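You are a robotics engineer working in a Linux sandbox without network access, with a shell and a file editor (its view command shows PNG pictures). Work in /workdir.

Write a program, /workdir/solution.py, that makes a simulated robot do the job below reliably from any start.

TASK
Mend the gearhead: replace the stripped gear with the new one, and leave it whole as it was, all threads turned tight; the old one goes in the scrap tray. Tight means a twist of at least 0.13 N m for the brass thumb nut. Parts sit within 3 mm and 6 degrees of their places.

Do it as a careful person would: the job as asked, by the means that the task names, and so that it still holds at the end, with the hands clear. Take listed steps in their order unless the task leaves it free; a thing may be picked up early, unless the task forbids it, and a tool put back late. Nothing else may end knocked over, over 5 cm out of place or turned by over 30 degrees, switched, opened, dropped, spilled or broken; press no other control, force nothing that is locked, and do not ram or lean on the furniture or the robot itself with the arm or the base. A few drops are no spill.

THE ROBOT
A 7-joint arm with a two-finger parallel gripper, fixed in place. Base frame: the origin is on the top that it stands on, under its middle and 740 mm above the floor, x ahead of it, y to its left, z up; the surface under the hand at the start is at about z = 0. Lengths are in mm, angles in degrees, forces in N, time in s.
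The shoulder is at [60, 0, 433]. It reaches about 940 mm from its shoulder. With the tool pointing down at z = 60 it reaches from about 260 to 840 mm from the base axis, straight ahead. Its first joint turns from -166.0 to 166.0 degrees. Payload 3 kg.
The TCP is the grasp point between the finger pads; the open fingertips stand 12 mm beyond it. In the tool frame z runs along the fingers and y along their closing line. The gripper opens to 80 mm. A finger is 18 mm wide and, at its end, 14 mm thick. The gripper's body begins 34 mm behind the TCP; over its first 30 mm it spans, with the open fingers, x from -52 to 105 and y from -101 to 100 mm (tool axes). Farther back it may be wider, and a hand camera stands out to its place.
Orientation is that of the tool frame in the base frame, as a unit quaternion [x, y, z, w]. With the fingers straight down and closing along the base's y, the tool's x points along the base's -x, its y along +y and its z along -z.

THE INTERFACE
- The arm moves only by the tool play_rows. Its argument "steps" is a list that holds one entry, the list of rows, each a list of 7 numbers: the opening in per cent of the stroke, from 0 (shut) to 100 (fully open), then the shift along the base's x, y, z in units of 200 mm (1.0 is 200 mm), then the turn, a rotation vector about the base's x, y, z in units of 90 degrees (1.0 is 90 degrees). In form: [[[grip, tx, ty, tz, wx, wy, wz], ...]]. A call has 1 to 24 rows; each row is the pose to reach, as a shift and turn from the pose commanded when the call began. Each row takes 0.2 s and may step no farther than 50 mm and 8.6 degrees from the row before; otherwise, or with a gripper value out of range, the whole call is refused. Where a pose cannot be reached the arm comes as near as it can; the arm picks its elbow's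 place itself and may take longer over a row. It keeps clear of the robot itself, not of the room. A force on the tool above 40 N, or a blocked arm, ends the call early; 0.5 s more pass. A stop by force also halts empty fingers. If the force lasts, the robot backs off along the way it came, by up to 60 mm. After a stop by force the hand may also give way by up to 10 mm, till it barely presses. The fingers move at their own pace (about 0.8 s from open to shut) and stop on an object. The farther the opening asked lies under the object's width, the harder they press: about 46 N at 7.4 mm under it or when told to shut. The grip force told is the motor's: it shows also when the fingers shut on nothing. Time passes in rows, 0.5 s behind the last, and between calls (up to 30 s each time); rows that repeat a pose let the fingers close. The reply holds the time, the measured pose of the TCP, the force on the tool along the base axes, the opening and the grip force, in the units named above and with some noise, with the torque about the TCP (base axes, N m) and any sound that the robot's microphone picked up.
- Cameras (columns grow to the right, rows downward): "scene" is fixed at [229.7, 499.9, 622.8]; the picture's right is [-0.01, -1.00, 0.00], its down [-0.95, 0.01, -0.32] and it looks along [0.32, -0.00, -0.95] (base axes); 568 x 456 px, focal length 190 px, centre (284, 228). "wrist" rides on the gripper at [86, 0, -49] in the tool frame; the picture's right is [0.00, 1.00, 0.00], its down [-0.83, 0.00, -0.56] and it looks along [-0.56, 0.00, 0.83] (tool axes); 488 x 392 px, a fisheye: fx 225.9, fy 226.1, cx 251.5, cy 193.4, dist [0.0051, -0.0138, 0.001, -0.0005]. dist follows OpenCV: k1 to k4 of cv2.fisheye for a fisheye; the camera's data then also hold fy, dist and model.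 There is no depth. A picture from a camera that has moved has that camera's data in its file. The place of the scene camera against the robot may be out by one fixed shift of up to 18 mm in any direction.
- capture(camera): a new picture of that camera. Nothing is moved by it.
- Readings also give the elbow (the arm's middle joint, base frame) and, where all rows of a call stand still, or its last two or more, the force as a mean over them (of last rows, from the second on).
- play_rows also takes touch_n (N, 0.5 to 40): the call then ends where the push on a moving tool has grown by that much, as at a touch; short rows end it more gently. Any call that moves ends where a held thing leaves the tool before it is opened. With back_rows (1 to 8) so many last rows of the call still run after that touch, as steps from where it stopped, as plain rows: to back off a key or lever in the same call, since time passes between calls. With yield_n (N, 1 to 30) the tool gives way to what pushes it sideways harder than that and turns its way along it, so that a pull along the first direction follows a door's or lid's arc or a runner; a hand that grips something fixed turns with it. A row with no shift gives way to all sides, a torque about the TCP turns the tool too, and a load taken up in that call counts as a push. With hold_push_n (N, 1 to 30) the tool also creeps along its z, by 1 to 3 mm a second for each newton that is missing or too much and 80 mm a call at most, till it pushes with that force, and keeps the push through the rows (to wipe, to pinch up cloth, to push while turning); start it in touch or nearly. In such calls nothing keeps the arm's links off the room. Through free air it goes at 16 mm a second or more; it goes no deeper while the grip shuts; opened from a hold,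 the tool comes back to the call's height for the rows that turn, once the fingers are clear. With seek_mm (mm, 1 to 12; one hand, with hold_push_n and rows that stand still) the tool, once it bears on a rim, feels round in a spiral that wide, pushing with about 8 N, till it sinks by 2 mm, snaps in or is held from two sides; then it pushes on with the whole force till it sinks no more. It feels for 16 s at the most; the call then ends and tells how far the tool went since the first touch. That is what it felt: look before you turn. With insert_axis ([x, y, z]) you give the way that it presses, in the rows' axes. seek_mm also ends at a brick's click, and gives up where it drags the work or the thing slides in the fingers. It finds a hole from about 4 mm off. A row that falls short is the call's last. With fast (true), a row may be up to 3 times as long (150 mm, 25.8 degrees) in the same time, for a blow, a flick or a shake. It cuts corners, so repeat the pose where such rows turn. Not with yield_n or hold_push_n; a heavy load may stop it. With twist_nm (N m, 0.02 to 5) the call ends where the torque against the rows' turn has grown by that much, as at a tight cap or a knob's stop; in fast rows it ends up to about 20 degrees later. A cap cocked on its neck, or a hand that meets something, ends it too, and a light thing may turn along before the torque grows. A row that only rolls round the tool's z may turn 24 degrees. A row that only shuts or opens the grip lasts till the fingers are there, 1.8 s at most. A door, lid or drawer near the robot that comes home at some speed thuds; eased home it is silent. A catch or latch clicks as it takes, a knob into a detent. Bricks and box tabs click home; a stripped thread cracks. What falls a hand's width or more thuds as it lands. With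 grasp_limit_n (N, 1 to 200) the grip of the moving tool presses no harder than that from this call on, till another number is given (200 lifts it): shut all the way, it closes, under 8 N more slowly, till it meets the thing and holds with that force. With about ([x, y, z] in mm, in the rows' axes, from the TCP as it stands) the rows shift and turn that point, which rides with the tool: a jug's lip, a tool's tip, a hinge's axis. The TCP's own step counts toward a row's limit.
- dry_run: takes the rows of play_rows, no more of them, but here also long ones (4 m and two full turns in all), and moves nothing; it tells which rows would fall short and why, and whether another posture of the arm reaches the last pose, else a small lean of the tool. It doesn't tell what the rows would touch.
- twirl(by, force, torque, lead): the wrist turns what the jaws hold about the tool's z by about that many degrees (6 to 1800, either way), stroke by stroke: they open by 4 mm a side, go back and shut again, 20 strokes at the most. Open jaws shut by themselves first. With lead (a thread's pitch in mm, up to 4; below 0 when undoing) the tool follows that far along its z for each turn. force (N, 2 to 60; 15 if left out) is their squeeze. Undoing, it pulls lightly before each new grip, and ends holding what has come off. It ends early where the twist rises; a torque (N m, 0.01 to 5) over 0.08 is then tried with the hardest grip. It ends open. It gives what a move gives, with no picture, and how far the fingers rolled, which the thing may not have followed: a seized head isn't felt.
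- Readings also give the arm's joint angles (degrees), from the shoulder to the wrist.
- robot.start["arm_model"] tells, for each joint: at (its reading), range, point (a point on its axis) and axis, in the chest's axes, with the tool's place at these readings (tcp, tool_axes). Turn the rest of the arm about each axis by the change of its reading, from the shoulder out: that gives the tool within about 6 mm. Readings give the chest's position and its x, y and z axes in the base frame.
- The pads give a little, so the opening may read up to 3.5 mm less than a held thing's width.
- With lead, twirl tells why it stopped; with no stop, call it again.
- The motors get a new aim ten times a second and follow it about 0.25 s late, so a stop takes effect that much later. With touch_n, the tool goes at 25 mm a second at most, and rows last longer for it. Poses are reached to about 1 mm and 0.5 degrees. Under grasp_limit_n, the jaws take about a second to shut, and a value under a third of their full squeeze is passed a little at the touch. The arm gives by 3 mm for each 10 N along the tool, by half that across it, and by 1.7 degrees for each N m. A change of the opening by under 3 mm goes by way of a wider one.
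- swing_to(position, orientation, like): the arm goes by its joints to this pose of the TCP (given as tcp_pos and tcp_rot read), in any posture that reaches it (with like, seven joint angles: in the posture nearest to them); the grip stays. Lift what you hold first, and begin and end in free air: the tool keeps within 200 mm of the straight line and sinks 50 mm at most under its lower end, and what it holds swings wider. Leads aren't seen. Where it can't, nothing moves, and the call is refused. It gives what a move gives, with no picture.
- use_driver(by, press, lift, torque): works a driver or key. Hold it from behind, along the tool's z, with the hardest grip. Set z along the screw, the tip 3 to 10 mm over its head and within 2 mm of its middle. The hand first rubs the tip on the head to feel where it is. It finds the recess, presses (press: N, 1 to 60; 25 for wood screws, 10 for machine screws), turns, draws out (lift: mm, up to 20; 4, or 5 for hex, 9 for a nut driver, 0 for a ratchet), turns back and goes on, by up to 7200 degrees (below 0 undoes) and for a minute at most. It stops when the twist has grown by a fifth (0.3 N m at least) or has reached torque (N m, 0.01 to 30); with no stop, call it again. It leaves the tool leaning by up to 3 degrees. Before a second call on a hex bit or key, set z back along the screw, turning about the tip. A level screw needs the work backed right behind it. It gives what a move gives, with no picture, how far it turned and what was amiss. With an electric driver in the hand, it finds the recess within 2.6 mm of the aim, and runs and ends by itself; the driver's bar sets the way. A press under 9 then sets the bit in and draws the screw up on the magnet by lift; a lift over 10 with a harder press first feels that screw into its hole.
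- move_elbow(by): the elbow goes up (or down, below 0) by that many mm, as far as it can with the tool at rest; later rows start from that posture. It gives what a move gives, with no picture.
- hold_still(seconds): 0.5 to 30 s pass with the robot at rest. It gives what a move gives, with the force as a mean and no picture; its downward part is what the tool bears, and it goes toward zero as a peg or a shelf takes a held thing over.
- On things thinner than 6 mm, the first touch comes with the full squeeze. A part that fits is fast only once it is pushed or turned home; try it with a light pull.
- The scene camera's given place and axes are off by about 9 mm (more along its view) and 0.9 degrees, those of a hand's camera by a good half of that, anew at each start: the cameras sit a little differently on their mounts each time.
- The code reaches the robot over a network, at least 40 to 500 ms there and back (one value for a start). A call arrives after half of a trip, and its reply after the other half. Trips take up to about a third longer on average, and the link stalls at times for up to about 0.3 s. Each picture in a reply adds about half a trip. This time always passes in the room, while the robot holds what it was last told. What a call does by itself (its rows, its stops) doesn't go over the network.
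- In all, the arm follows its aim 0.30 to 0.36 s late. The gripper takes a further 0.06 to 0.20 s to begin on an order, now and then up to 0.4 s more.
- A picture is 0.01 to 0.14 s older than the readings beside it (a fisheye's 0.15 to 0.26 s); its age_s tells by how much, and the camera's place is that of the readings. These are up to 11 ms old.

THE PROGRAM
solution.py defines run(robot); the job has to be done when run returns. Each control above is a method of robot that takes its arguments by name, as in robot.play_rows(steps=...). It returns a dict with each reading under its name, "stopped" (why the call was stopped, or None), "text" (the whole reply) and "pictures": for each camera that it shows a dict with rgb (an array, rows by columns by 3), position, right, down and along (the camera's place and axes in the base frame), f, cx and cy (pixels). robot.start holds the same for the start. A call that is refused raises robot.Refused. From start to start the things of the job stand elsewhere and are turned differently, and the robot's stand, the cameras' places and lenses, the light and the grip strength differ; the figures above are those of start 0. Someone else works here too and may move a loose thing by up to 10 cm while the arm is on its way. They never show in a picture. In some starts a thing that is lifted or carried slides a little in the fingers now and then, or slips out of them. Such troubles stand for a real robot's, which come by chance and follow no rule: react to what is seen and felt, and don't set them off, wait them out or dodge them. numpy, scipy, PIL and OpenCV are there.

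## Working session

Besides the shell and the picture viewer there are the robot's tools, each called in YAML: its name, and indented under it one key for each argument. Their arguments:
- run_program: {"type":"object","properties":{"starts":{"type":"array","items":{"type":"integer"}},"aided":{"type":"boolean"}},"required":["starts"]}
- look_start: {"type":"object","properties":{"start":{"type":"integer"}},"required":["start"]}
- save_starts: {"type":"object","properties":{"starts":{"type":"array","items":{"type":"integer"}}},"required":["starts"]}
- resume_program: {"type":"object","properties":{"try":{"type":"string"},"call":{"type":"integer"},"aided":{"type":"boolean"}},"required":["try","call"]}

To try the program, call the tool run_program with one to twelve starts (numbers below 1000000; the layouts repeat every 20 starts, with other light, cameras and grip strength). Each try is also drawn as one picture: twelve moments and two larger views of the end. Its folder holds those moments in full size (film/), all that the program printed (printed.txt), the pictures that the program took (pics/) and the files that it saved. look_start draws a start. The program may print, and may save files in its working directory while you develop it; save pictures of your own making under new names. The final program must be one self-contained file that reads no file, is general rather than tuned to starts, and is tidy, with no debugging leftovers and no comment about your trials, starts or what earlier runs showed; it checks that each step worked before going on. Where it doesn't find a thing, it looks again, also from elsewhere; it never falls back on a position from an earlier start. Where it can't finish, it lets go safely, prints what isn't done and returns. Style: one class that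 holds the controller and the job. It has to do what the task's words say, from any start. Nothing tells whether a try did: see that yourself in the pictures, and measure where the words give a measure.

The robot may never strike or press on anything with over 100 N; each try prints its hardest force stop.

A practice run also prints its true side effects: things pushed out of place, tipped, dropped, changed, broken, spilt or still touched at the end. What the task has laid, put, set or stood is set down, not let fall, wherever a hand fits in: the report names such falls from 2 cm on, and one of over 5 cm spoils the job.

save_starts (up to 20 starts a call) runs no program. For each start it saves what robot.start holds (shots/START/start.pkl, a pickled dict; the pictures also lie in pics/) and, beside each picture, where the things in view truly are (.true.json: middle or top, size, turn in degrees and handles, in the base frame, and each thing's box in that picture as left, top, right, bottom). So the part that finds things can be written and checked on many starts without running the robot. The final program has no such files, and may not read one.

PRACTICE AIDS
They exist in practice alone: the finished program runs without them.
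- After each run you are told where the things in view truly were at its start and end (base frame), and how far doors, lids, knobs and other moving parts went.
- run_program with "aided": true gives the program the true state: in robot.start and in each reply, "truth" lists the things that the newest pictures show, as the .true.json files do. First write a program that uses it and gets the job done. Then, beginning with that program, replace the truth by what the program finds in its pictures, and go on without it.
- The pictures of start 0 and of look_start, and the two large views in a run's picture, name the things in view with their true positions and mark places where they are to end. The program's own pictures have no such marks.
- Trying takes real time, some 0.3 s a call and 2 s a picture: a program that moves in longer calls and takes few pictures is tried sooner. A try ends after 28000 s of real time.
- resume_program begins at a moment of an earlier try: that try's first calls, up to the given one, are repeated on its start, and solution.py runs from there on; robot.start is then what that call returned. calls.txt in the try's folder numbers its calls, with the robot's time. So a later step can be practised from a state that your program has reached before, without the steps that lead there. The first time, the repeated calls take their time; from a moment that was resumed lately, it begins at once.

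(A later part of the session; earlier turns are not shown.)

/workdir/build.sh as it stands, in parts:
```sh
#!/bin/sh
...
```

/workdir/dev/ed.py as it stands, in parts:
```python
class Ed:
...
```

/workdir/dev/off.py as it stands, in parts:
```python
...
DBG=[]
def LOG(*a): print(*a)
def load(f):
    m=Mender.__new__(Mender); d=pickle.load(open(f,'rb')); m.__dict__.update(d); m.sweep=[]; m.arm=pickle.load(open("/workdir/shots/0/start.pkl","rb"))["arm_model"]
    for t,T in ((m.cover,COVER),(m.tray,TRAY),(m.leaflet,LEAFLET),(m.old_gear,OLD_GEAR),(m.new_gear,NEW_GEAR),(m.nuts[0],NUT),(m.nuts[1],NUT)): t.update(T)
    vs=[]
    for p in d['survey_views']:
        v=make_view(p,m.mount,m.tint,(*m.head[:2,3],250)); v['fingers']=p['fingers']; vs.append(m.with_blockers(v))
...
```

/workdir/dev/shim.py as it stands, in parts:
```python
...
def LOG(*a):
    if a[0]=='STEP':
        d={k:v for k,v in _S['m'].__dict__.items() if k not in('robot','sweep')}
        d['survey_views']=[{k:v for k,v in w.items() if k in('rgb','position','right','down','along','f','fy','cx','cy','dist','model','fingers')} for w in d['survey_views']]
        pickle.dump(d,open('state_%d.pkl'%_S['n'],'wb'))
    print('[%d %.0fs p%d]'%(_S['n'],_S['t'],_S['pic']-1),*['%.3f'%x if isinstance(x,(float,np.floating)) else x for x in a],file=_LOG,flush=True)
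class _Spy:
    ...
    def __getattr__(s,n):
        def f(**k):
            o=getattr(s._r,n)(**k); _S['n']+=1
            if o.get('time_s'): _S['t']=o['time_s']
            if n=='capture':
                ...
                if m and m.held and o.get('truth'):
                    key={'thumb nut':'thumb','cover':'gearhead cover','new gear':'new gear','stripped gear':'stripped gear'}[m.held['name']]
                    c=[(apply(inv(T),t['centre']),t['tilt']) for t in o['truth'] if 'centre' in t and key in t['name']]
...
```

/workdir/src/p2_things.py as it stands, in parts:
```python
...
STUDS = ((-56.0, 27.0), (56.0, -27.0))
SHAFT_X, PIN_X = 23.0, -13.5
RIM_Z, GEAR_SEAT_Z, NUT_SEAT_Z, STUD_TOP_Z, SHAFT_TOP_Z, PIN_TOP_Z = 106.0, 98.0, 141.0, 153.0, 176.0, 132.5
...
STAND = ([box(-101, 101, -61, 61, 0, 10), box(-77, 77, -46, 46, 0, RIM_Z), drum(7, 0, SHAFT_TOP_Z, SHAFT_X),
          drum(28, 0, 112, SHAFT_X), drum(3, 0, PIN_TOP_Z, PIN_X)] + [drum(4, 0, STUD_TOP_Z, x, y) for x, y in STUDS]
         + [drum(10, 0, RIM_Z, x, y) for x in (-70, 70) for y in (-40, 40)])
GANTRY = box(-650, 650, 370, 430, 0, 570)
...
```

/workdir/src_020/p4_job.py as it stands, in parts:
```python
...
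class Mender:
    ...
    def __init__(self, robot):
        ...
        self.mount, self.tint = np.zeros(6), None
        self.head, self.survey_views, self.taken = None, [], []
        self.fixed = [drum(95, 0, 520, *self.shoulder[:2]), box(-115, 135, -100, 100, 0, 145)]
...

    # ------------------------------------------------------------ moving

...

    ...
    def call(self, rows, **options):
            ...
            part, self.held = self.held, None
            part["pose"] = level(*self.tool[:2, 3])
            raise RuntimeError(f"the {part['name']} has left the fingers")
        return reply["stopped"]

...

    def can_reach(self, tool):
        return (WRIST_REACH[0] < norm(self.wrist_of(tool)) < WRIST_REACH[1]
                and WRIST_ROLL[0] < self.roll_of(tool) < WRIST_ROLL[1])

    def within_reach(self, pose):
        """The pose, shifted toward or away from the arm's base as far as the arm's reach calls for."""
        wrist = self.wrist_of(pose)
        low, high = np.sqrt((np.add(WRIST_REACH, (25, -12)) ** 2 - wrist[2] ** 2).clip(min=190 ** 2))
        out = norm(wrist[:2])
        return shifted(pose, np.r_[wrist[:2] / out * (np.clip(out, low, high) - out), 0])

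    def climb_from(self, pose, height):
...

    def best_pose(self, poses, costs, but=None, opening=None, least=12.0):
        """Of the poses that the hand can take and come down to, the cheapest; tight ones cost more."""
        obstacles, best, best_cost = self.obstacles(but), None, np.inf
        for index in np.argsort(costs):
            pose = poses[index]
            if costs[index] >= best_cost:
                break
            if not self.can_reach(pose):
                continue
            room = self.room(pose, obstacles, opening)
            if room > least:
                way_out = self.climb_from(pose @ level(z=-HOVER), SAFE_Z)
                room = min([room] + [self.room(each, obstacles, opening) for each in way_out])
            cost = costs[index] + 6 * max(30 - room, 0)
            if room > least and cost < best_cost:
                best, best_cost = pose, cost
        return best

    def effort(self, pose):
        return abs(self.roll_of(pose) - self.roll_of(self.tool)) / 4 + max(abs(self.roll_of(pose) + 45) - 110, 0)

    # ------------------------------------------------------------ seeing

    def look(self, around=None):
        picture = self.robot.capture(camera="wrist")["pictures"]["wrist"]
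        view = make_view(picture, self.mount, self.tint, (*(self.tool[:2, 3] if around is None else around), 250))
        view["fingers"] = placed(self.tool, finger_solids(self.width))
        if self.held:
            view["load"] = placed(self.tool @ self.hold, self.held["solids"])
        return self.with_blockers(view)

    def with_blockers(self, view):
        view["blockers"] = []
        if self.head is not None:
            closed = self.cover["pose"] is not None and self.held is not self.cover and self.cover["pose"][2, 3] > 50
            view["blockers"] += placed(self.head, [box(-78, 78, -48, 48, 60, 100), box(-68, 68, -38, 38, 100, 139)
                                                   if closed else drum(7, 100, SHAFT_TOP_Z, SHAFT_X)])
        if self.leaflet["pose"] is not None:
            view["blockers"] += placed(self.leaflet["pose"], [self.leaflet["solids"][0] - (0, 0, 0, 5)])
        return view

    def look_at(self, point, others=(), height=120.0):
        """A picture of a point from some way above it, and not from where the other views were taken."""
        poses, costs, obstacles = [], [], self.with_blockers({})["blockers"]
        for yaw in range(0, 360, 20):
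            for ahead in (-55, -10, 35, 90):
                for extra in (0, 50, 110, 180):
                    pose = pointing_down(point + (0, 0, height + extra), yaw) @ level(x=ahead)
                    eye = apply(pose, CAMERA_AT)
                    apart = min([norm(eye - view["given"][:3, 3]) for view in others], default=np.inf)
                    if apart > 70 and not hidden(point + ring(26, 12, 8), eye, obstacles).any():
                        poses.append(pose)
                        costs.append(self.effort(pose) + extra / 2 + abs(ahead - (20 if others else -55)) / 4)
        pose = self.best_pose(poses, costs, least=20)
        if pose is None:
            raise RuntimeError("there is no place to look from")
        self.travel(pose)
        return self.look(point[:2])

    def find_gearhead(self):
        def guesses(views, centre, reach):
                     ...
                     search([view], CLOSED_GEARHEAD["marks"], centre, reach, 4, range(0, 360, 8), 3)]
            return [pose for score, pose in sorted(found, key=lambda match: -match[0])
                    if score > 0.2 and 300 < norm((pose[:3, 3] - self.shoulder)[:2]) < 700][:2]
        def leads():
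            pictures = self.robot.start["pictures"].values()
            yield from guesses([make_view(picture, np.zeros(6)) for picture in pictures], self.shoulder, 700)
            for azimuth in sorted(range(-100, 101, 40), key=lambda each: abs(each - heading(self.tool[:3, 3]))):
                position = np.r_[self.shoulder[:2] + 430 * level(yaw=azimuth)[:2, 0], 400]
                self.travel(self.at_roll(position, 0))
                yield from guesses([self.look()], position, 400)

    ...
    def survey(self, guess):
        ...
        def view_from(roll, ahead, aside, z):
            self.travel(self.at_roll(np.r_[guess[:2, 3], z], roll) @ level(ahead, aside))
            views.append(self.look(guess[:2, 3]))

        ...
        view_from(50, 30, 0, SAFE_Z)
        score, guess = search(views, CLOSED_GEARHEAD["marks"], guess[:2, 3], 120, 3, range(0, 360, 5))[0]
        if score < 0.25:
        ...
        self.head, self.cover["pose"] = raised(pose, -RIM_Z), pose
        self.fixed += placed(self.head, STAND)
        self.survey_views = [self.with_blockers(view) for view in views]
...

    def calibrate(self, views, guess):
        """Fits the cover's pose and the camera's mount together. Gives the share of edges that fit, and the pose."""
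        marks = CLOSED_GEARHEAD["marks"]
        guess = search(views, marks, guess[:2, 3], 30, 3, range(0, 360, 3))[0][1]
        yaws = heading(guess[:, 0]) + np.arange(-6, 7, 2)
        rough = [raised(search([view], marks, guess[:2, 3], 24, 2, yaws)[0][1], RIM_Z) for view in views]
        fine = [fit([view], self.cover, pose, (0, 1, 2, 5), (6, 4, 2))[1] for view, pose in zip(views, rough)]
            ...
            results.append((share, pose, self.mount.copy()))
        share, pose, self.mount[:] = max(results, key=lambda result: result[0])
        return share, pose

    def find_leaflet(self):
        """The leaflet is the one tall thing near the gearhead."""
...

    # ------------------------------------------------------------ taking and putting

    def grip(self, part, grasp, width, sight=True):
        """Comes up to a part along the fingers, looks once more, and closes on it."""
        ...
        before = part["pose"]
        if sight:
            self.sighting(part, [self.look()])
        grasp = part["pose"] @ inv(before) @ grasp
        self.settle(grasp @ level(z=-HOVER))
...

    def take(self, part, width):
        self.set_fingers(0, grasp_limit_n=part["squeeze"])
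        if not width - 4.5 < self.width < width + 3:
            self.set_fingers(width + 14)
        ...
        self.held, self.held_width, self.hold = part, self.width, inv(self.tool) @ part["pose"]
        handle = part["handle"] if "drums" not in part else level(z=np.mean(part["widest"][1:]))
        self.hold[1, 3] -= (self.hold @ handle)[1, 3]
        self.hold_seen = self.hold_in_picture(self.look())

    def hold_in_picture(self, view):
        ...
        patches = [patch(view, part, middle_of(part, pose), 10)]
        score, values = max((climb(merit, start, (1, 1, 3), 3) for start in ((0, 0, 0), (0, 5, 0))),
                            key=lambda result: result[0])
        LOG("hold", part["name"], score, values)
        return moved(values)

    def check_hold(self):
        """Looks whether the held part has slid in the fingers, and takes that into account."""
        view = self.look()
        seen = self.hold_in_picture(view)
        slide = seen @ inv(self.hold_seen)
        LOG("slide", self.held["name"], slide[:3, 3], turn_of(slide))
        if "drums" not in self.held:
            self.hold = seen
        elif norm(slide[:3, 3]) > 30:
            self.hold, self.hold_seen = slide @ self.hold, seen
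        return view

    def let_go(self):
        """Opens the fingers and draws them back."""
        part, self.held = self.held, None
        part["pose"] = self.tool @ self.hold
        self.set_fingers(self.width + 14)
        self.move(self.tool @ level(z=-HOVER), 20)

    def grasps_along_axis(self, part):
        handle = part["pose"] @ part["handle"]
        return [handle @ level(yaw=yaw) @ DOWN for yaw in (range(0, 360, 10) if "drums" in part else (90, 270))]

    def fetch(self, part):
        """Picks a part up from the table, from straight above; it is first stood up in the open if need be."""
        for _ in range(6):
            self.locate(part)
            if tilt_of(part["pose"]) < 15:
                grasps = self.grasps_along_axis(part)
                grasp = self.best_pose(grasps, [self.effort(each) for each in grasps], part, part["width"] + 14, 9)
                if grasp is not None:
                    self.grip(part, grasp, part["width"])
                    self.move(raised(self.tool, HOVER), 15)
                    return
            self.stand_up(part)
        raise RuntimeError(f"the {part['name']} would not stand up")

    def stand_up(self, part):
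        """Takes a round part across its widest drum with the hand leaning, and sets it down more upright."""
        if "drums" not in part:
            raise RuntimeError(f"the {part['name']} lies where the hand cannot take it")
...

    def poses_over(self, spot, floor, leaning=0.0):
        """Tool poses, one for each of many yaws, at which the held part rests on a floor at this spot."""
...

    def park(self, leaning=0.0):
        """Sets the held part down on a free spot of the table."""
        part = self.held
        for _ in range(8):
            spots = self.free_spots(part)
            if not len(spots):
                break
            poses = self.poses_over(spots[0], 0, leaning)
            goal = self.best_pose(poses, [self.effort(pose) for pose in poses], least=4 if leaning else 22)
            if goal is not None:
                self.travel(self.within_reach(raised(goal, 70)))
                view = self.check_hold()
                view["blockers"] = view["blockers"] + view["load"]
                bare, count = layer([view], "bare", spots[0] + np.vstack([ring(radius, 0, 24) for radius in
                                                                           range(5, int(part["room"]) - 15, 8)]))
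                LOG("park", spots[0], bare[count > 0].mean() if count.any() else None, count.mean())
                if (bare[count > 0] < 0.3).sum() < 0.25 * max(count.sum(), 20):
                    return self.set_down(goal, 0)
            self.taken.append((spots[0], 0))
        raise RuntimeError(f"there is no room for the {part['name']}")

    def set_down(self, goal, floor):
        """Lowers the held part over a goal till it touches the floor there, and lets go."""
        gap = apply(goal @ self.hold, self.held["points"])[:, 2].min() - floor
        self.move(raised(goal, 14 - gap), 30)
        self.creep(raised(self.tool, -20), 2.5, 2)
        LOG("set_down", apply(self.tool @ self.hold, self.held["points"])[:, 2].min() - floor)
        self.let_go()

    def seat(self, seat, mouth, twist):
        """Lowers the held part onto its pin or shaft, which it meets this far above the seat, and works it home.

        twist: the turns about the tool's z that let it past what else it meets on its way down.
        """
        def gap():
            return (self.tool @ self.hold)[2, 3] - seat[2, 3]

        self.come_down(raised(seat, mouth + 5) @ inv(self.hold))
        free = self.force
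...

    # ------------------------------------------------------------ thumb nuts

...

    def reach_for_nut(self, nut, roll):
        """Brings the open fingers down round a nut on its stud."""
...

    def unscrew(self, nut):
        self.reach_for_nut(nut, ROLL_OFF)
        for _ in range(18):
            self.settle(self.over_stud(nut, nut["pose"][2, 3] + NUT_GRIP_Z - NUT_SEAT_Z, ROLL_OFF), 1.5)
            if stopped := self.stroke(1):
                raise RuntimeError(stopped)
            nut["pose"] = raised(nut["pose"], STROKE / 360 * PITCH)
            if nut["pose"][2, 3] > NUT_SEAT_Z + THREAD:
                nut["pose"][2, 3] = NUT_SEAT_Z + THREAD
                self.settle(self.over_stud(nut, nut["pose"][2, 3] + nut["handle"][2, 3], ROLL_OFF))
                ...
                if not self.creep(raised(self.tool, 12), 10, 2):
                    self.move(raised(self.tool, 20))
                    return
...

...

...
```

View /workdir/z.png

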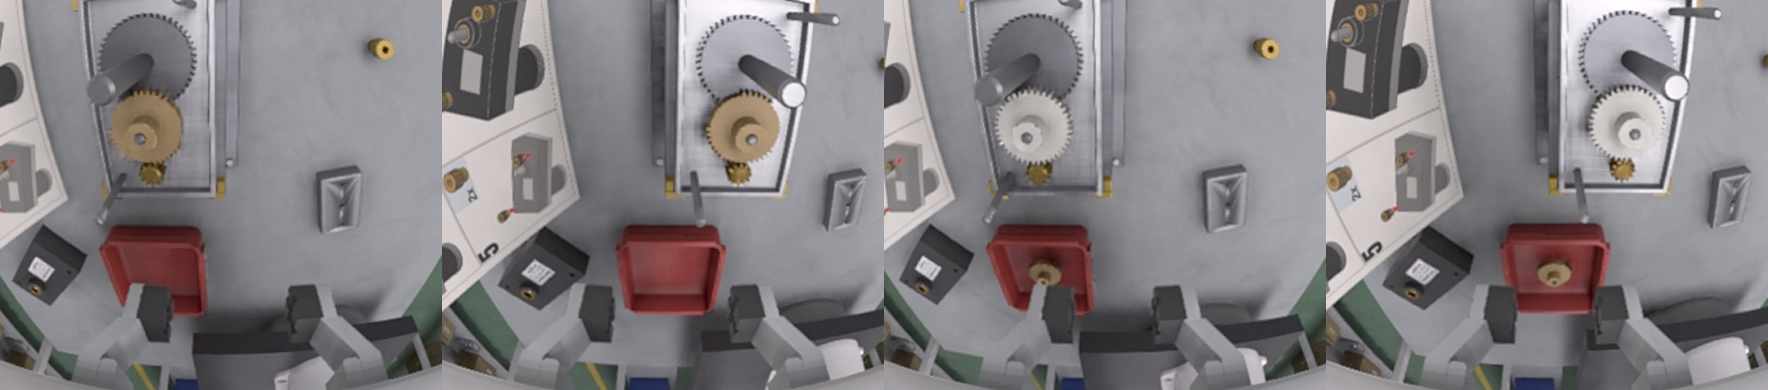

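```bash
cd /workdir && python3 - <<'E'
import sys; sys.path.insert(0,'dev')
from ed import Ed
e=Ed('p2_things.py')
e.rep('''drum(28, 0, 112, SHAFT_X), drum(3, 0, PIN_TOP_Z, PIN_X)] + [drum(4, 0, STUD_TOP_Z, x, y) for x, y in STUDS]
''','''drum(28, 0, 110, SHAFT_X), drum(3, 0, PIN_TOP_Z, PIN_X), drum(8, 0, 121, MOTOR_X)]
         + [drum(4, 0, STUD_TOP_Z, x, y) for x, y in STUDS]
''')
e.rep('SHAFT_X, PIN_X = 23.0, -13.5','SHAFT_X, PIN_X, MOTOR_X = 23.0, -13.5, -41.0')
e.save()
e=Ed('p4_job.py')
e.sub('        self.head, self.survey_views, self.taken','    # ------------------------------------------------------------ moving','''        self.head, self.fixed, self.table, self.taken = None, list(ARM_BASE), None, []
        self.things = [dict(thing, pose=None, sure=True) for thing in (COVER, TRAY, LEAFLET, OLD_GEAR, NEW_GEAR, *NUTS)]
        self.cover, self.tray, self.leaflet, self.old_gear, self.new_gear, *self.nuts = self.things
        self.held = self.hold = self.hold_seen = self.held_width = None
        self.chosen, self.failed = None, []

''')
e.rep('''            part["pose"] = level(*self.tool[:2, 3])
''','''            over_gearhead = norm(below(self.tool) - below(self.head)) < 170
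            part["pose"] = raised(self.home(part), part["mouth"]) if over_gearhead else level(*below(self.tool))
''')
e.sub('    def can_reach(','    def within_reach(','''    def can_reach(self, tool):
        """Whether the arm's length and the ranges of its last joints allow a pose."""
        wrist = self.wrist_of(tool)
        span, out = norm(wrist), norm(wrist[:2])
        if not WRIST_REACH[0] < span < WRIST_REACH[1]:
            return False
        sag = np.degrees(np.arccos((span ** 2 + FOREARM ** 2 - UPPER_ARM ** 2) / (2 * span * FOREARM)))
        bend = heading((out, wrist[2])) - sag + heading((tool[:2, 2] @ wrist[:2] / out, -tool[2, 2]))
        return bend > WRIST_BEND and WRIST_ROLL[0] < self.roll_of(tool) < WRIST_ROLL[1]

''')
e.sub('    def best_pose(','    def effort(','''    def best_pose(self, poses, costs, but=None, opening=None, least=12.0):
        """Of the poses that the hand can take and come down to, the cheapest.

        Tight ones cost more, and so do those that are like one at which a step has failed.
        """
        obstacles, best, best_cost = self.obstacles(but), None, np.inf
        for index in np.argsort(costs):
            pose, cost = poses[index], costs[index]
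            if cost >= best_cost:
                break
            if not self.can_reach(pose):
                continue
            room = self.room(pose, obstacles, opening)
            cost += 150 * sum(norm((pose - other)[:3, 3]) < 25 and norm(turn_of(pose @ inv(other))) < 25
                              for other in self.failed)
            if room > least and cost + 6 * max(30 - room, 0) < best_cost:
                way_out = self.climb_from(pose @ level(z=-HOVER), SAFE_Z)
                room = min([room] + [self.room(each, obstacles, opening) for each in way_out])
                cost += 6 * max(30 - room, 0)
                if room > least and cost < best_cost:
                    best, best_cost = pose, cost
        self.chosen = best
        return best

''')
e.sub('    def look(self','    def find_gearhead(','''    def look(self, around=None):
        picture = self.robot.capture(camera="wrist")["pictures"]["wrist"]
        view = make_view(picture, self.mount, self.tint, below(self.tool) if around is None else around * (1, 1, 0), 250)
        view.update(fingers=placed(self.tool, finger_solids(self.width)), blockers=self.blockers())
        return view

    def blockers(self):
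        """The large things that may hide others."""
        solids = [PLINTH]
        if self.head is not None:
            top = box(-68, 68, -38, 38, 90, 139) if self.in_place(self.cover) else drum(7, 90, SHAFT_TOP_Z, SHAFT_X)
            solids += placed(self.head, [box(-76, 76, -46, 46, 60, GEAR_SEAT_Z), top])
        if self.leaflet["pose"] is not None:
            solids += placed(self.leaflet["pose"], [self.leaflet["solids"][0] + (0, 0, 0, 2)])
        return solids

    def look_at(self, point, height, others=()):
        """A picture of a point from some way above it, and not from where the other views were taken."""
        poses, costs, blockers = [], [], self.blockers()
        for yaw in range(0, 360, 20):
            for ahead in (-55, -10, 35, 90):
                for extra in (0, 50, 110, 180):
                    pose = pointing_down(point + (0, 0, height + extra), yaw) @ level(x=ahead)
                    eye = apply(pose, CAMERA_AT)
                    if all(norm(eye - view["given"][:3, 3]) > 70 for view in others):
                        poses.append(pose)
                        costs.append(self.effort(pose) + extra / 2 + abs(ahead - (20 if others else -55)) / 4
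                                     + 500 * hidden(point + ring(22, 12, 8), eye, blockers).mean())
        pose = self.best_pose(poses, costs, least=20)
        if pose is None:
            return None
        self.travel(pose)
        return self.look(point)

''')
e.rep('''            yield from guesses([make_view(picture, np.zeros(6)) for picture in pictures], self.shoulder, 700)
''','''            yield from guesses([make_view(picture, np.zeros(6)) for picture in pictures], self.shoulder * (1, 1, 0), 700)
''')
e.rep('''                yield from guesses([self.look()], position, 400)''','''                yield from guesses([self.look()], below(self.tool), 400)''')
e.rep('''            views.append(self.look(guess[:2, 3]))''','''            views.append(self.look(below(guess)))''')
e.rep('''CLOSED_GEARHEAD["marks"], guess[:2, 3], 120''','''CLOSED_GEARHEAD["marks"], below(guess), 120''')
e.sub('''        self.fixed += placed(self.head, STAND)''','''    def calibrate(''','''        self.fixed = ARM_BASE + placed(self.head, STAND + [GANTRY])
        self.find_leaflet(views)
        for roll, aside in ((-160, 40), (-55, -40), (50, 0)):
            view_from(roll, 0, aside, 230)
        self.cover["pose"] = fit(views, self.cover, pose, (0, 1, 5), (5, 3, 2, 2), calibrate=True)[1]
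        self.head = raised(self.cover["pose"], -RIM_Z)
        self.find_leaflet(views)
        for part in (self.old_gear, *self.nuts):
            part["pose"] = self.home(part)
        self.old_gear["sure"] = False
        for thing, yaws in ((self.tray, range(0, 180, 6)), (self.new_gear, [0])):
            score, pose = search(views, thing["marks"], below(self.head), 520, 4, yaws)[0]
            thing["pose"] = pose if score > 0.4 else None
        grid = grid_round(below(self.head), 450, 5)
        bare = (layer(views, "bare", grid)[0] > 0.45).astype(np.uint8)
        room = 5 * cv2.distanceTransform(np.pad(bare, 1), cv2.DIST_L2, 5)[1:-1:3, 1:-1:3]
        self.table = grid[::3, ::3][room > 10], room[room > 10]
        return True

''')
e.rep('search(views, marks, guess[:2, 3], 30','search(views, marks, below(guess), 30')
e.rep('search([view], marks, guess[:2, 3], 24','search([view], marks, below(guess), 24')
e.rep('''        share, pose, self.mount[:] = max(results, key=lambda result: result[0])''','''        share, pose, self.mount[:] = ranked(results)[0]''')
e.rep('''[pose for score, pose in sorted(found, key=lambda match: -match[0])''','''[pose for score, pose in ranked(found)''')
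e.sub('    def find_leaflet(','    # ------------------------------------------------------------ taking and putting','''    def find_leaflet(self, views):
        """The leaflet is the one tall thing near the gearhead."""
        def block_views():
            for view in views:
                view["blockers"] = self.blockers()

        self.leaflet["pose"] = None
        block_views()
        score, pose = search(views, self.leaflet["marks"], below(self.head), 450, 7, range(0, 360, 4))[0]
        if score > 0.15:
            self.leaflet["pose"] = fit(views, self.leaflet, pose, (0, 1, 5), (6, 4, 2))[1]
        block_views()

    def home(self, part):
        return self.head @ part["home"]

    def on_gearhead(self, part):
        return part["pose"] is not None and part is not self.held and part["pose"][2, 3] > 75

    def in_place(self, part):
        """Whether a part is on its pin or stud, or the cover on the case."""
        if not self.on_gearhead(part):
            return False
        off = inv(self.home(part)) @ part["pose"]
        return norm(off[:2, 3]) < 4 and off[2, 3] < (15 if "drums" in part else 1) and tilt_of(off) < 12

    def floor_at(self, point):
        """The height of what a small part would lie on at this place, but for the gearhead."""
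        floors = ((self.tray["pose"], (72, 62), TRAY_FLOOR), (self.head, (101, 61), 10.0),
                  (None if self.on_gearhead(self.cover) else self.cover["pose"], (70, 40), 35.0))
        return max([z for pose, half, z in floors
                    if pose is not None and (np.abs(apply(inv(pose), point)[:2]) < half).all()], default=0.0)

    def matches(self, view, thing, centre, reach, most):
        """Where a thing shows on the table or on the gearhead, but for the places of things of its hue."""
        yaws = [0] if "drums" in thing else range(0, 360, 6)
        found = search([view], thing["marks"], centre * (1, 1, 0), reach, max(min(thing["size"], 30) / 9, reach / 160),
                       yaws, most + 3)
        found = [match for match in found if norm(self.table[0] - below(match[1]), axis=1).min() < 100]
        for z in thing["floors"][1:] if norm(centre * (1, 1, 0) - below(self.head)) < reach + 60 else ():
            above = search([view], thing["marks"], below(self.head) + (0, 0, z), 80, min(thing["size"], 30) / 9, yaws, 4)
            found += [match for match in above if (np.abs((inv(self.head) @ match[1])[:2, 3]) < (78, 48)).all()]
        if thing.get("hue") == "brass":
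            others = [part["pose"] for part in (self.old_gear, *self.nuts) if part is not thing]
            others += [self.cover["pose"] @ COVER["handle"], self.head @ level(MOTOR_X, 0, GEAR_SEAT_Z)]
            found = [match for match in found if all(norm((match[1] - other)[:3, 3]) > 16 for other in others)]
        return [pose for score, pose in ranked(found)[:most] if score > 0.3]

    def leads_to(self, thing):
        """Places where a loose thing may be: where it was last, then wherever it shows from farther away."""
        centre, views, leads = below(self.head), [], []
        if thing["pose"] is not None:
            centre = below(thing["pose"])
            yield thing["pose"][:3, 3] if self.on_gearhead(thing) else centre
        for point in (centre, centre, below(self.head), *apply(self.head, ring(230, 0, 6))):
            if view := self.look_at(point, SAFE_Z, views[-2:]):
                views.append(view)
                for pose in self.matches(view, thing, point, 400, 3):
                    if sum(norm(pose[:3, 3] - lead) < 40 for lead in leads) < 2:
                        leads.append(pose[:3, 3])
                        yield leads[-1]

    def locate(self, thing):
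        """Finds a part and measures its pose from two sides."""
        results = []
        for point in self.leads_to(thing):
            first = self.look_at(point, thing["size"] + 100)
            guesses = self.matches(first, thing, point, 130, 2) if first else []
            if first and norm(point - self.home(thing)[:3, 3]) < 15:
                guesses.insert(0, self.home(thing))
            for guess in guesses:
                if second := self.look_at(guess[:3, 3], thing["size"] + 75, [first]):
                    results.append(self.measure([first, second], thing, guess))
                    LOG("locate", thing["name"], results[-1][0], results[-1][1][:3, 3], tilt_of(results[-1][1]))
                    if results[-1][0] > 0.5:
                        thing.update(pose=results[-1][1], sure=True)
                        return
        if not results or ranked(results)[0][0] < 0.38:
            raise RuntimeError(f"the {thing['name']} is not to be seen")
        thing.update(pose=ranked(results)[0][1], sure=True)

    def measure(self, views, part, guess):
        """Gives how well a part near this pose fits two views, and its pose; just its seat's if it is seated."""
        home, high = self.home(part), guess[2, 3] > 75
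        if part is self.cover:
            score, pose = ranked(fit(views, part, start, range(6), (8, 5, 3, 2)) for start in [guess] + [home] * int(high))[0]
            if high and abs(pose[2, 3] - RIM_Z) < 1.5 and tilt_of(pose) < 1.5:
                return fit(views, part, level(*pose[:2, 3], RIM_Z, heading(pose[:, 0])), (0, 1, 5), (3, 2, 2))
            return score, pose
        results = [measure_resting(views, part, guess[:3, 3], guess[2, 3] if high else self.floor_at(guess[:3, 3]))]
        if norm((guess - home)[:3, 3]) < 20:
            score, pose = ranked(track(views, part, raised(home, up), (0, 1, 2)) for up in (0, 8))[0]
            LOG("  at home", score, (inv(home) @ pose)[:3, 3])
            if pose[2, 3] < home[2, 3] + 3:
                pose = track(views, part, raised(pose, (home - pose)[2, 3]))[1]
            results.append((score + 0.04, pose))
        if ranked(results)[0][0] < 0.7:
            score, pose = measure_leaning(views, part, middle_of(part, ranked(results)[0][1]))
            results.append((score - 0.05, pose))
        LOG("  results", [(round(float(a), 2), round(tilt_of(b))) for a, b in results])
        score, pose = ranked(results)[0]
        if part is self.old_gear and tilt_of(pose) > 90:
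            return score, upside_down(part, pose)
        return score, right_way_round(views, part, pose) if part is self.new_gear else pose

    def sighting(self, part, view):
        """Checks that a part is still where it was measured, and corrects its place."""
        if "drums" in part:
            score, pose = track([view], part, part["pose"])
        else:
            score, pose = fit([view], part, part["pose"], (0, 1, 5), (3, 2, 2))
        LOG("sighting", part["name"], score, pose[:3, 3], pose[:3, 3] - part["pose"][:3, 3])
        if score < (0.22 if "drums" in part else 0.35) or norm((pose - part["pose"])[:3, 3]) > 5:
            raise RuntimeError(f"the {part['name']} is not where it was")
        part["pose"] = pose

    def free_spots(self, part):
        """Places on bare table with room for a part and the hand, the handiest first."""
        spots, room = self.table
        others = [(below(thing["pose"]), thing["size"]) for thing in self.things
                  if thing["pose"] is not None and thing is not part and "size" in thing]
        if part is not self.cover and self.on_gearhead(self.cover):
            others += [(spot, self.cover["size"] + 25) for spot in self.free_spots(self.cover)[:1]]
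        for centre, size in others + self.taken:
            room = np.minimum(room, norm(spots - centre, axis=1) - size)
        out, away = norm((spots - self.shoulder)[:, :2], axis=1), norm(spots - below(self.head), axis=1)
        cost = away + 4 * (410 - out).clip(min=0) + 3 * (out - 620).clip(min=0)
        cost += 8 * (0.7 * part["size"] + 52 - room).clip(min=0)
        if self.leaflet["pose"] is not None:
            cost += 2 * (apply(inv(self.leaflet["pose"]), spots)[:, 1] + 300).clip(min=0)
        order = np.argsort(cost)
        return spots[order][room[order] > part["size"] + 5]

''')
e.rep('''    def grip(self, part, grasp, width, sight=True):''','''    def grip(self, part, grasp, width):''')
e.rep('''        if sight:
            self.sighting(part, [self.look()])
''','''        if part is self.cover or not self.in_place(part):
            self.sighting(part, self.look())
''')
e.rep('''        handle = part["handle"] if "drums" not in part else level(z=np.mean(part["widest"][1:]))
        self.hold[1, 3] -= (self.hold @ handle)[1, 3]
''','''        self.hold[1, 3] -= apply(self.hold, part.get("middle", part["handle"][:3, 3]))[1]
''')
e.rep('''        score, values = max((climb(merit, start, (1, 1, 3), 3) for start in ((0, 0, 0), (0, 5, 0))),
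                            key=lambda result: result[0])
        LOG("hold", part["name"], score, values)
        return moved(values)
''','''        return moved(ranked(climb(merit, start, (1, 1, 3), 3) for start in ((0, 0, 0), (0, 5, 0)))[0][1])
''')
e.sub('    def check_hold(','    def poses_over(','''    def check_hold(self):
        """Looks whether the held part has slid in the fingers. The cover's new pose shows well enough to go by."""
        seen = self.hold_in_picture(self.look())
        slide = seen @ inv(self.hold_seen)
        LOG("slide", self.held["name"], slide[:3, 3], turn_of(slide))
        if self.held is self.cover:
            self.hold = seen
        elif abs(slide[0, 3]) > 3.5 or norm(turn_of(slide)) > 8:
            raise RuntimeError(f"the {self.held['name']} has slid in the fingers")

    def let_go(self):
        """Opens the fingers and draws them back."""
        part, self.held = self.held, None
        part["pose"] = self.tool @ self.hold
        self.set_fingers(self.width + 14)
        self.move(self.tool @ level(z=-HOVER), 20)

    def pick_up(self, part):
        """Takes a part along its axis from wherever it is. A round one is first stood up in the open if need be."""
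        for _ in range(7):
            if not (part["sure"] and self.in_place(part)):
                self.locate(part)
            if self.in_place(part) and part["name"] == "thumb nut":
                return self.unscrew(part)
            grasp = self.grasp_along_axis(part)
            if grasp is not None:
                self.grip(part, grasp, part["width"])
                return self.lift(part["mouth"] + 8, 45 if part["pose"][2, 3] > 75 else 0)
            self.stand_up(part)
        raise RuntimeError(f"the {part['name']} would not stand up")

    def lift(self, gently, farther):
        if self.creep(raised(self.tool, gently), 15, 5):
            raise RuntimeError(f"the {self.held['name']} sticks")
        if farther:
            self.move(raised(self.tool, farther), 20)

    def grasp_along_axis(self, part):
        handle = part["pose"] @ part["handle"]
        if part is self.cover:
            grasps = [handle @ level(yaw=yaw) @ DOWN for yaw in range(0, 360, 15)]
            on_case = [self.home(part) @ inv(part["pose"]) @ grasp for grasp in grasps]
            costs = [abs(self.roll_of(grasp) + 45) + 15 * abs(yaw % 180 - 90) + 500 * (not self.can_reach(grasp))
                     for grasp, yaw in zip(on_case, range(0, 360, 15))]
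            return self.best_pose(grasps, costs, part, part["width"] + 14, 1)
        if self.in_place(part):
            return pointing_down(handle[:3, 3], heading(self.head[:, 0]))
        grasps = [handle @ level(yaw=yaw) @ DOWN for yaw in range(0, 360, 10) if tilt_of(handle) < 15]
        return self.best_pose(grasps, [self.effort(grasp) for grasp in grasps], part, part["width"] + 14, 7)

    def leaning_grasps(self, part):
        """Ways to take a round part across one of its drums or by its ends: (the tool's pose, the width)."""
        pose, (_, widest, last) = part["pose"], part["drums"]
        tilt, azimuth = tilt_of(pose), heading(pose[:, 2])
        across = azimuth + np.array([0, 180]) if 15 < tilt < 165 else range(0, 360, 10)
        holds = [(np.mean(ends), 2 * radius, across) for radius, *ends in (widest, part["drums"][2 * (tilt < 90) - 3])]
        if abs(tilt - 90) < 15:
            holds.append((last[2] / 2, last[2], azimuth + np.array([90, 270])))
        floor = box(-2000, 2000, -2000, 2000, -9, apply(pose, part["points"])[:, 2].min() + 2)
        solids = [floor] + placed(pose, part["solids"])
        for z, width, yaws in holds:
            fingers = finger_points(width + 4)
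            for yaw in yaws:
                for leaning in LEANS:
                    for back in (2, 4, 6, 9):
                        grasp = pointing_down(apply(pose, (0, 0, z)), yaw) @ lean(leaning) @ level(z=-back)
                        if clearance(apply(grasp, fingers), solids) > 0.5:
                            yield grasp, width
                            break

    def stand_up(self, part):
        """Takes a round part with the hand leaning, and sets it down in the open, more upright than it was."""
        def outcome(grasp):
            axis = (inv(grasp) @ part["pose"])[:3, 2]
            tilts = np.degrees(np.arccos((uprights @ axis).clip(-1, 1)))
            costs = 4 * np.min([rest + 2 * np.abs(tilts - rest) for rest in part["rests"]], axis=0) + 0.3 * np.abs(LEANS)
            return costs.min(), LEANS[costs.argmin()]

        uprights = np.array([(DOWN @ lean(leaning))[2, :3] for leaning in LEANS])
        choices = list(self.leaning_grasps(part)) if "drums" in part else []
        costs = [outcome(grasp)[0] + 0.3 * tilt_of(grasp @ DOWN) + self.effort(grasp) + 20 * (width < 19)
                 for grasp, width in choices]
        grasp = self.best_pose([grasp for grasp, _ in choices], costs, part,
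                               [width + 14 for _, width in choices], 3)
        if grasp is None:
            raise RuntimeError(f"the {part['name']} lies where the hand cannot take it")
        width, leaning = next(width for each, width in choices if each is grasp), outcome(grasp)[1]
        LOG("stand_up", yaw_and_lean(grasp), width, leaning, self.room(grasp, self.obstacles(part), width + 14))
        self.grip(part, grasp, width)
        if self.creep(raised(self.tool, 6) @ level(z=-HOVER), 15, 5):
            raise RuntimeError(f"the {part['name']} sticks")
        self.park(leaning)

''')
e.rep('''    def best_pose(self, poses, costs, but=None, opening=None, least=12.0):''','''    def best_pose(self, poses, costs, but=None, openings=None, least=12.0):''')
e.rep('''            pose, cost = poses[index], costs[index]
''','''            pose, cost, opening = poses[index], costs[index], np.broadcast_to(openings, len(poses))[index]
''')
e.sub('    def park(','    def set_down(','''    def park(self, leaning=0.0):
        """Sets the held part down on a free spot of the table."""
        part = self.held
        for _ in range(12):
            for spot in self.free_spots(part)[:1]:
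                poses = self.poses_over(spot, 0, leaning)
                goal = self.best_pose(poses, [self.effort(pose) for pose in poses], least=4 if leaning else 15)
                if goal is not None:
                    self.travel(self.within_reach(raised(goal, 70)))
                    if self.looks_free(spot, part["size"] + 10):
                        return self.set_down(goal, 0)
                self.taken.append((spot, -0.7 * part["size"]))
        raise RuntimeError(f"there is no room for the {part['name']}")

    def looks_free(self, spot, size):
        view = self.look()
        view["blockers"] += placed(self.tool @ self.hold, [solid - (0, 0, 0, 7) for solid in self.held["solids"]])
        plain, shown = layer([view], "plain", spot + np.vstack([ring(radius, 0, 24) for radius in np.arange(5, size, 6)]))
        LOG("park", spot, (plain[shown > 0] < 0.3).sum(), shown.sum())
        return (plain[shown > 0] < 0.3).sum() < 0.2 * max(shown.sum(), 20)

''')
e.sub('    def seat(','        def gap():','''    def put_back(self, seat, twists):
        """Lowers the held part onto its pin, shaft or stud, and works it down to its seat.

        twists: the turns about the tool's z that let it past what it meets on its way down.
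        """
''')
e.sub('        self.come_down(raised(seat, mouth + 5)','    # ------------------------------------------------------------ thumb nuts','''        part = self.held
        mouth = part["home"][2, 3] + part["mouth"] - seat[2, 3]
        self.travel(raised(seat, SHAFT_TOP_Z + 25 - seat[2, 3]) @ inv(self.hold))
        self.check_hold()
        if part is self.cover:
            self.come_down(raised(seat, SHAFT_TOP_Z + 5 - RIM_Z) @ inv(self.hold))
        self.come_down(raised(seat, mouth + 5) @ inv(self.hold))
        free = self.force
        for turn in twists:
            self.creep(raised(self.tool, -gap() - 3), 3, 2)
            LOG("seat", gap(), self.force - free)
            if gap() < 1.5:
                return
            if gap() > mouth - 3.5:
                self.play([self.tool] * 3, hold_push_n=6, seek_mm=4)
                LOG("seek", gap(), self.tool[:3, 3] - (seat @ inv(self.hold))[:3, 3])
                continue
            self.play([self.tool] * 3)
            ease = 0.15 * (self.force - free) * (1, 1, 0)
            self.play(steps_between(self.tool, shifted(self.tool, ease) @ level(yaw=turn), turn=2.5), hold_push_n=4)
            LOG("twist", turn, gap(), ease)
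        if gap() > min(6, mouth - 3.5):
            raise RuntimeError(f"the {part['name']} does not go home")

    def check_home(self, part):
        self.locate(part)
        if not self.in_place(part) or part["pose"][2, 3] > part["home"][2, 3] + 0.5:
            raise RuntimeError(f"the {part['name']} is not home")

''')
e.sub('    def reach_for_nut(','        for _ in range(18):','''    def unscrew(self, nut):
        """Turns a nut off its stud, and ends holding it."""
        self.travel(self.over_stud(nut, NUT_GRIP_Z + HOVER, ROLL_OFF), NUT_OPENING + 4, nut)
        self.sighting(nut, self.look())
        self.opening = NUT_OPENING
        self.settle(self.over_stud(nut, self.tool[2, 3], ROLL_OFF))
        if self.creep(self.over_stud(nut, nut["pose"][2, 3] + NUT_GRIP_Z - NUT_SEAT_Z, ROLL_OFF), 8):
            raise RuntimeError("the fingers met something on their way to the thumb nut")
''')
e.rep('''                    self.move(raised(self.tool, 20))
                    return
''','''                    return self.move(raised(self.tool, 20))
''')
s=e.s
s=s[:s.index('    def on_gearhead(self, part):\n        return part["pose"] is not None and part["pose"][2, 3] > 50')]+'''    def take_off(self, part):
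        """Takes a part off the gearhead and sets it down on the table."""
        if not (part["sure"] and self.in_place(part)):
            self.locate(part)
        if self.on_gearhead(part):
            self.pick_up(part)
            self.park()

    def scrap(self, gear):
        self.pick_up(gear)
        self.lay_in_tray()
        self.find_tray()
        self.locate(gear)
        if self.floor_at(middle_of(gear, gear["pose"])) != TRAY_FLOOR or middle_of(gear, gear["pose"])[2] > 35:
            raise RuntimeError("the stripped gear is not in the tray")

    def lay_in_tray(self):
        for _ in range(4):
            self.find_tray()
            tray, poses, costs = self.tray["pose"], [], []
            for spot in lattice((0, -22, 22), (0, -14, 14), [0]):
                for leaning in (0, -10, 10):
                    poses += self.poses_over(apply(tray, spot), TRAY_FLOOR, leaning)
                    costs += [self.effort(pose) + 3 * norm(spot) + 12 * abs(leaning) for pose in poses[len(costs):]]
            goal = self.best_pose(poses, costs, least=8)
            if goal is None:
                raise RuntimeError("the hand cannot get into the tray")
            self.travel(self.within_reach(raised(goal, 90)))
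            if any(norm((pose - tray)[:2, 3]) < 15 for pose in self.matches(self.look(), self.tray, below(tray), 140, 1)):
                return self.set_down(goal, TRAY_FLOOR)
        raise RuntimeError("the scrap tray does not stay put")

    def find_tray(self):
        for point in self.leads_to(self.tray):
            if view := self.look_at(point, 210):
                for pose in self.matches(view, self.tray, point, 140, 1):
                    LOG("tray", pose[:2, 3])
                    self.tray["pose"] = pose
                    return
        raise RuntimeError("the scrap tray is not to be seen")

    def align_hold(self):
        """A round part has no yaw of its own, so it is given the tool's."""
        turn = level(yaw=-heading((inv(DOWN) @ self.hold)[:, 0]))
        self.hold, self.hold_seen = self.hold @ turn, self.hold_seen @ turn

    def fit_gear(self, gear):
        self.pick_up(gear)
        self.align_hold()
        self.put_back(self.home(gear), (8, 8, -16, -16, 24, 16, -30, -20, 30, 20))
        self.let_go()
        self.check_home(gear)

    def fit_cover(self, cover):
        self.pick_up(cover)
        self.put_back(self.home(cover), (1.5, -3, 4.5, -6, 3, 0, 1.5, -3, 1.5))
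        self.let_go()
        self.check_home(cover)
        self.head = raised(cover["pose"], -RIM_Z)

    def fit_nut(self, nut):
        self.pick_up(nut)
        self.align_hold()
        seat = self.at_roll(raised(self.home(nut), THREAD)[:3, 3], ROLL_ON) @ DOWN
        self.put_back(seat, (20, -20, 20, -20))
        nut["pose"], self.held = seat, None
        self.set_fingers(NUT_OPENING)
        self.screw_on(nut)
        self.move(raised(self.tool, HOVER), 20)
        self.check_home(nut)

    def run(self):
        first, second = self.nuts
        steps = [("find the gearhead", lambda _: self.find_gearhead(), self.cover),
                 ("take off the first thumb nut", self.take_off, first),
                 ("take off the second thumb nut", self.take_off, second),
                 ("take off the cover", self.take_off, self.cover),
                 ("put the stripped gear in the scrap tray", self.scrap, self.old_gear),
                 ("fit the new gear", self.fit_gear, self.new_gear),
                 ("put the cover back", self.fit_cover, self.cover),
                 ("tighten the first thumb nut", self.fit_nut, first),
                 ("tighten the second thumb nut", self.fit_nut, second)]
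        while steps and self.attempt(*steps[0]):
            steps.pop(0)
        self.retire()
        print("Not done: " + "; ".join(step[0] for step in steps) if steps else "The gearhead is mended.")

    def attempt(self, name, step, part):
        """Does a step; after a failure it takes the hand clear, looks for the part anew and tries again."""
        for count in range(6):
            try:
                if count:
                    self.recover()
                LOG("STEP", name)
                step(part)
                return True
            except (RuntimeError, self.robot.Refused) as trouble:
                print(f"Trying to {name}: {trouble}.")
                LOG("TROUBLE", trouble)
                part["sure"] = self.head is None
                self.failed += [] if self.chosen is None else [self.chosen]
                self.chosen = None
        return False

    def recover(self):
        """Takes the hand clear, and sets down what it holds."""
        if not self.held and self.width < 24:
            self.set_fingers(30)
        self.creep(raised(self.tool, 45 if self.tool[2, 3] < 260 else 1), 20, 5)
        if self.held:
            self.park()

    def retire(self):
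        """Ends with the hand empty and high above the work."""
        try:
            if self.held:
                self.recover()
        except (RuntimeError, self.robot.Refused) as trouble:
            print(f"Trying to find a place for what the hand holds: {trouble}.")
        try:
            if self.held:
                self.creep(raised(self.tool, -self.tool[2, 3]), 3)
                self.let_go()
            self.follow(self.climb_from(self.tool, SAFE_Z))
        except (RuntimeError, self.robot.Refused) as trouble:
            print(f"Trying to take the hand clear: {trouble}.")


def run(robot):
    Mender(robot).run()
'''
e.s=s; e.save()
E
python3 - <<'E'
s=open('/workdir/dev/shim.py').read()
s=s.replace('DBG=[]\n','')
s=s.replace("""        d={k:v for k,v in _S['m'].__dict__.items() if k not in('robot','sweep')}
        d['survey_views']=[{k:v for k,v in w.items() if k in('rgb','position','right','down','along','f','fy','cx','cy','dist','model','fingers')} for w in d['survey_views']]
        pickle.dump(d,open('state_%d.pkl'%_S['n'],'wb'))
""","""        pickle.dump({k:v for k,v in _S['m'].__dict__.items() if k!='robot'},open('state_%d.pkl'%_S['n'],'wb'))
    if a[0]=='locate' and _S.get('truth'):
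        c=[t for t in _S['truth'] if 'centre' in t and _KEY[a[1]] in t['name']]
        if c: t=min(c,key=lambda t:norm(np.array(t['centre'])-a[3])); a=(*a,'TRUE',t['centre'],t['tilt'],t['yaw'])
""")
s=s.replace("def LOG(*a):","_KEY={'thumb nut':'thumb','cover':'gearhead cover','new gear':'new gear','stripped gear':'stripped gear'}\nDROPS=None\ndef LOG(*a):")
s=s.replace("key={'thumb nut':'thumb','cover':'gearhead cover','new gear':'new gear','stripped gear':'stripped gear'}[m.held['name']]","key=_KEY[m.held['name']]")
s=s.replace("""            o=getattr(s._r,n)(**k); _S['n']+=1
""","""            m=_S.get('m'); drop=False
            if DROPS and n=='play_rows' and m.held:
                if _S.get('carry') is not m.hold_seen and _S.get('fresh',True): _S['left']=DROPS(m.held['name']); _S['fresh']=False
                rows=k['steps'][0]
                if 'hold_push_n' not in k and 'grasp_limit_n' not in k and np.abs(np.array(rows)[:,1:]).max()>0.01:
                    if _S['left']<len(rows):
                        j=_S['left']; k=dict(steps=[rows[:j]+[[min(100,(m.width+12)/.8),*r[1:]] for r in (rows+rows[-1:]*3)[j:j+3]]]); drop=True
                    _S['left']-=len(rows)
            elif m and not m.held: _S['fresh']=True
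            o=getattr(s._r,n)(**k); _S['n']+=1
            if drop:
                LOG('DROP',m.held['name'],apply(inv(m.head),o['tcp_pos']).round()); _S['fresh']=True
                o=s._r.play_rows(steps=[[[0,0,0,0,0,0,0]]*3]); _S['n']+=1
            if o.get('truth'): _S['truth']=o['truth']
""")
open('/workdir/dev/shim.py','w').write(s)
s=open('/workdir/dev/off.py').read()
s=s[:s.index('def load')]+'''def load(f):
    m=Mender.__new__(Mender); m.__dict__.update(pickle.load(open(f,'rb')))
    for t,T in zip(m.things,(COVER, TRAY, LEAFLET, OLD_GEAR, NEW_GEAR, *NUTS)): t.update(T)
    return m
'''
open('/workdir/dev/off.py','w').write(s)
E
./build.sh; python3 -m pyflakes solution.py 2>&1 | head; grep -n "widest\|ground_grid\|survey_views\|self.sweep\|measure_part\|DBG\|\"stud\"\|\"room\"" solution.py
```

```text
python3.13: No module named pyflakes
203:    """A part with a bore, widest in its second drum. rests: the tilts at which it can lie on the table."""
462:    """The pose of a round part that lies on a floor at this tilt, its widest drum's middle over a given place."""
1180:        pose, (_, widest, last) = part["pose"], part["drums"]
1183:        holds = [(np.mean(ends), 2 * radius, across) for radius, *ends in (widest, part["drums"][2 * (tilt < 90) - 3])]
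```

```bash
cd /workdir && python3 - <<'E'
import sys; sys.path.insert(0,'dev')
from ed import Ed
e=Ed('p4_job.py')
e.rep('[self.leaflet["solids"][0] + (0, 0, 0, 2)]','[self.leaflet["solids"][0] - (0, 0, 0, 5)]')
e.rep('axis=1).min() < 100]','axis=1).min() < thing["size"] + 70]')
e.rep('dict(thing, pose=None, sure=True)','dict(thing, pose=None, sure=False)')
e.rep('''        self.old_gear["sure"] = False
''','''        for part in (self.cover, *self.nuts):
            part["sure"] = True
''')
e.rep('''        """Finds a part and measures its pose from two sides."""
        results = []
''','''        """Finds a part and measures its pose from two sides, unless that is known already."""
        if thing["sure"]:
            return
        results = []
''')
e.rep('''            if not (part["sure"] and self.in_place(part)):
                self.locate(part)
            if self.in_place(part) and''','''            self.locate(part)
            if self.in_place(part) and''')
e.rep('''        if not (part["sure"] and self.in_place(part)):
            self.locate(part)
''','''        self.locate(part)
''')
e.rep('''    def take(self, part, width):
''','''    def take(self, part, width):
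        part["sure"] = False
''')
e.rep('part["sure"] = self.head is None','part["sure"] = False')
e.rep('abs(pose[2, 3] - RIM_Z) < 1.5 and tilt_of(pose) < 1.5','abs(pose[2, 3] - RIM_Z) < 2 and tilt_of(pose) < 2.2')
e.sub('    def scrap(','    def lay_in_tray(','''    def scrap(self, gear):
        for _ in range(3):
            self.locate(gear)
            middle = middle_of(gear, gear["pose"])
            if self.floor_at(middle) == TRAY_FLOOR and middle[2] < 35:
                return
            self.pick_up(gear)
            self.lay_in_tray()
            self.find_tray()
        raise RuntimeError("the stripped gear does not stay in the tray")

''')
e.rep('''        pose, (_, widest, last) = part["pose"], part["drums"]''','''        pose, (first, widest, last) = part["pose"], part["drums"]''')
e.rep('''(widest, part["drums"][2 * (tilt < 90) - 3])]''','''{widest, last if tilt < 90 else first}]''')
e.save()
E
./build.sh; cat dev/t12.py | head -30; cat > dev/t19.py <<'E'
exec(open('dev/off.py').read())
import json,time
class Stop(Exception): pass
class R:
    start=pickle.load(open('shots/0/start.pkl','rb'))
def world(s):
    T={}
    for f in glob.glob('shots/%d/pics/*.true.json'%s):
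        j=json.load(open(f))
        for t in (j if isinstance(j,list) else j.get('things',j.get('truth'))): T[t['name']]=t
    m=Mender(R); c=T['gearhead cover']; m.head=level(*c['centre'][:2],0,c['yaw']); m.fixed=ARM_BASE+placed(m.head,STAND+[GANTRY])
    if 'leaflet' in T: m.leaflet['pose']=level(*T['leaflet']['centre'][:2],0,T['leaflet']['yaw'])
    m.tray['pose']=m.head@level(-250,40)
    m.tool=m.at_roll(m.head[:3,3]+(0,0,300),-45); m.opening=m.width=30
    return m,T
def how(m,g):
    gr=m.grasp_along_axis(g)
    if gr is not None: return 'axis %.0f'%m.room(gr,m.obstacles(g),32)
    out=[]
    def grip(part,grasp,width): out.append('lean %.0f w%.0f room %.0f'%(tilt_of(grasp@DOWN),width,m.room(grasp,m.obstacles(g),width+14))); raise Stop
    m.grip=grip
    try: m.stand_up(g)
    except Stop: return out[0]
    except RuntimeError: return 'NONE'
def LOG(*a): pass
if __name__=='__main__':
  for s in range(20):
    m,T=world(s)
    if 'new gear' not in T: print(s,'unseen'); continue
    g=m.new_gear; c=T['new gear']; g['pose']=level(*c['centre'][:2]); t=time.time()
    print(s,apply(inv(m.head),c['centre'])[:2].round(),c['tilt'],'leaflet',m.leaflet['pose'] is not None and (inv(m.head)@m.leaflet['pose'])[:2,3].round(),how(m,g),'%.1fs'%(time.time()-t))
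E
python3 dev/t19.py
```

```text
from off import *
import sys
def last(d): return sorted(glob.glob(d+'/state_*'),key=lambda s:int(s.split('_')[-1][:-4]))[-1]
for s in (12,):
    m=load(last('../runs/014_start%d'%s)); m.held=None
    print('leaflet',(inv(m.head)@m.leaflet['pose'])[:2,3])
    ST=[box(-101,101,-61,61,0,10),box(-76,76,-45,45,0,107),drum(7,0,SHAFT_TOP_Z,SHAFT_X),drum(28,0,122,SHAFT_X),drum(24,0,133,PIN_X)]+[drum(4,0,STUD_TOP_Z,x,y) for x,y in STUDS]+[box(min(a*58,a*79),max(a*58,a*79),min(b*30,b*49),max(b*30,b*49),0,104) for a in(-1,1) for b in (-1,1)]
    ob=m.fixed[:2]+placed(m.head,ST)+placed(m.leaflet['pose'],m.leaflet['solids'])
    for y in (-86,86,100,115,130,145):
        row=[]
        for x in (0,70,125):
            c=apply(m.head,(x,y,33)); best=(-99,)
            for yaw in range(0,360,10):
                for l in range(-30,71,10):
                    g=pointing_down(c,yaw)@lean(l)@level(z=-6 if l else -2)
                    if m.can_reach(g):
                        r=m.room(g,ob,30)
                        if r>best[0]: best=(round(r),round(wrap(yaw-heading(m.head[:,0]))),l)
            row.append(best)
        print(y,row)
0 [240. 239.] 0 leaflet [-56. 213.] axis 29 0.2s
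1 [ 37. 108.] 0 leaflet False axis 9 0.2s
2 [  60. -146.] 0 leaflet [-119.  236.] axis 35 0.2s
3 [219. -98.] 0 leaflet [ 65. 249.] axis 38 0.0s
4 [168. -53.] 0 leaflet [ 82. 217.] axis 34 0.1s
5 [ -23. -180.] 0 leaflet [-47. 260.] axis 31 0.1s
6 [162.  79.] 42 leaflet [ 54. 256.] axis 26 0.2s
7 [-97. 112.] 0 leaflet False axis 14 0.2s
8 [ -12. -153.] 0 leaflet [ 11. 219.] axis 31 0.1s
9 [ 76. 109.] 0 leaflet [-12. 264.] lean 0 w18 room 6 3.0s
10 [277.  -7.] 0 leaflet False lean 20 w44 room 33 1.6s
11 [ -21. -163.] 0 leaflet [ 49. 213.] axis 32 0.2s
12 [124. 126.] 0 leaflet False axis 32 0.1s
13 [228. -95.] 0 leaflet False lean 25 w44 room 31 1.2s
14 [251. 155.] 0 leaflet False axis 69 0.0s
15 [172. -64.] 0 leaflet [ 76. 241.] axis 16 0.1s
16 [140. -75.] 0 leaflet False axis 17 0.1s
17 [288. 215.] 0 leaflet False axis 51 0.0s
18 [ 231. -107.] 0 leaflet [ 55. 251.] axis 20 0.1s
19 [337.  42.] 0 leaflet False axis 35 0.0s
```

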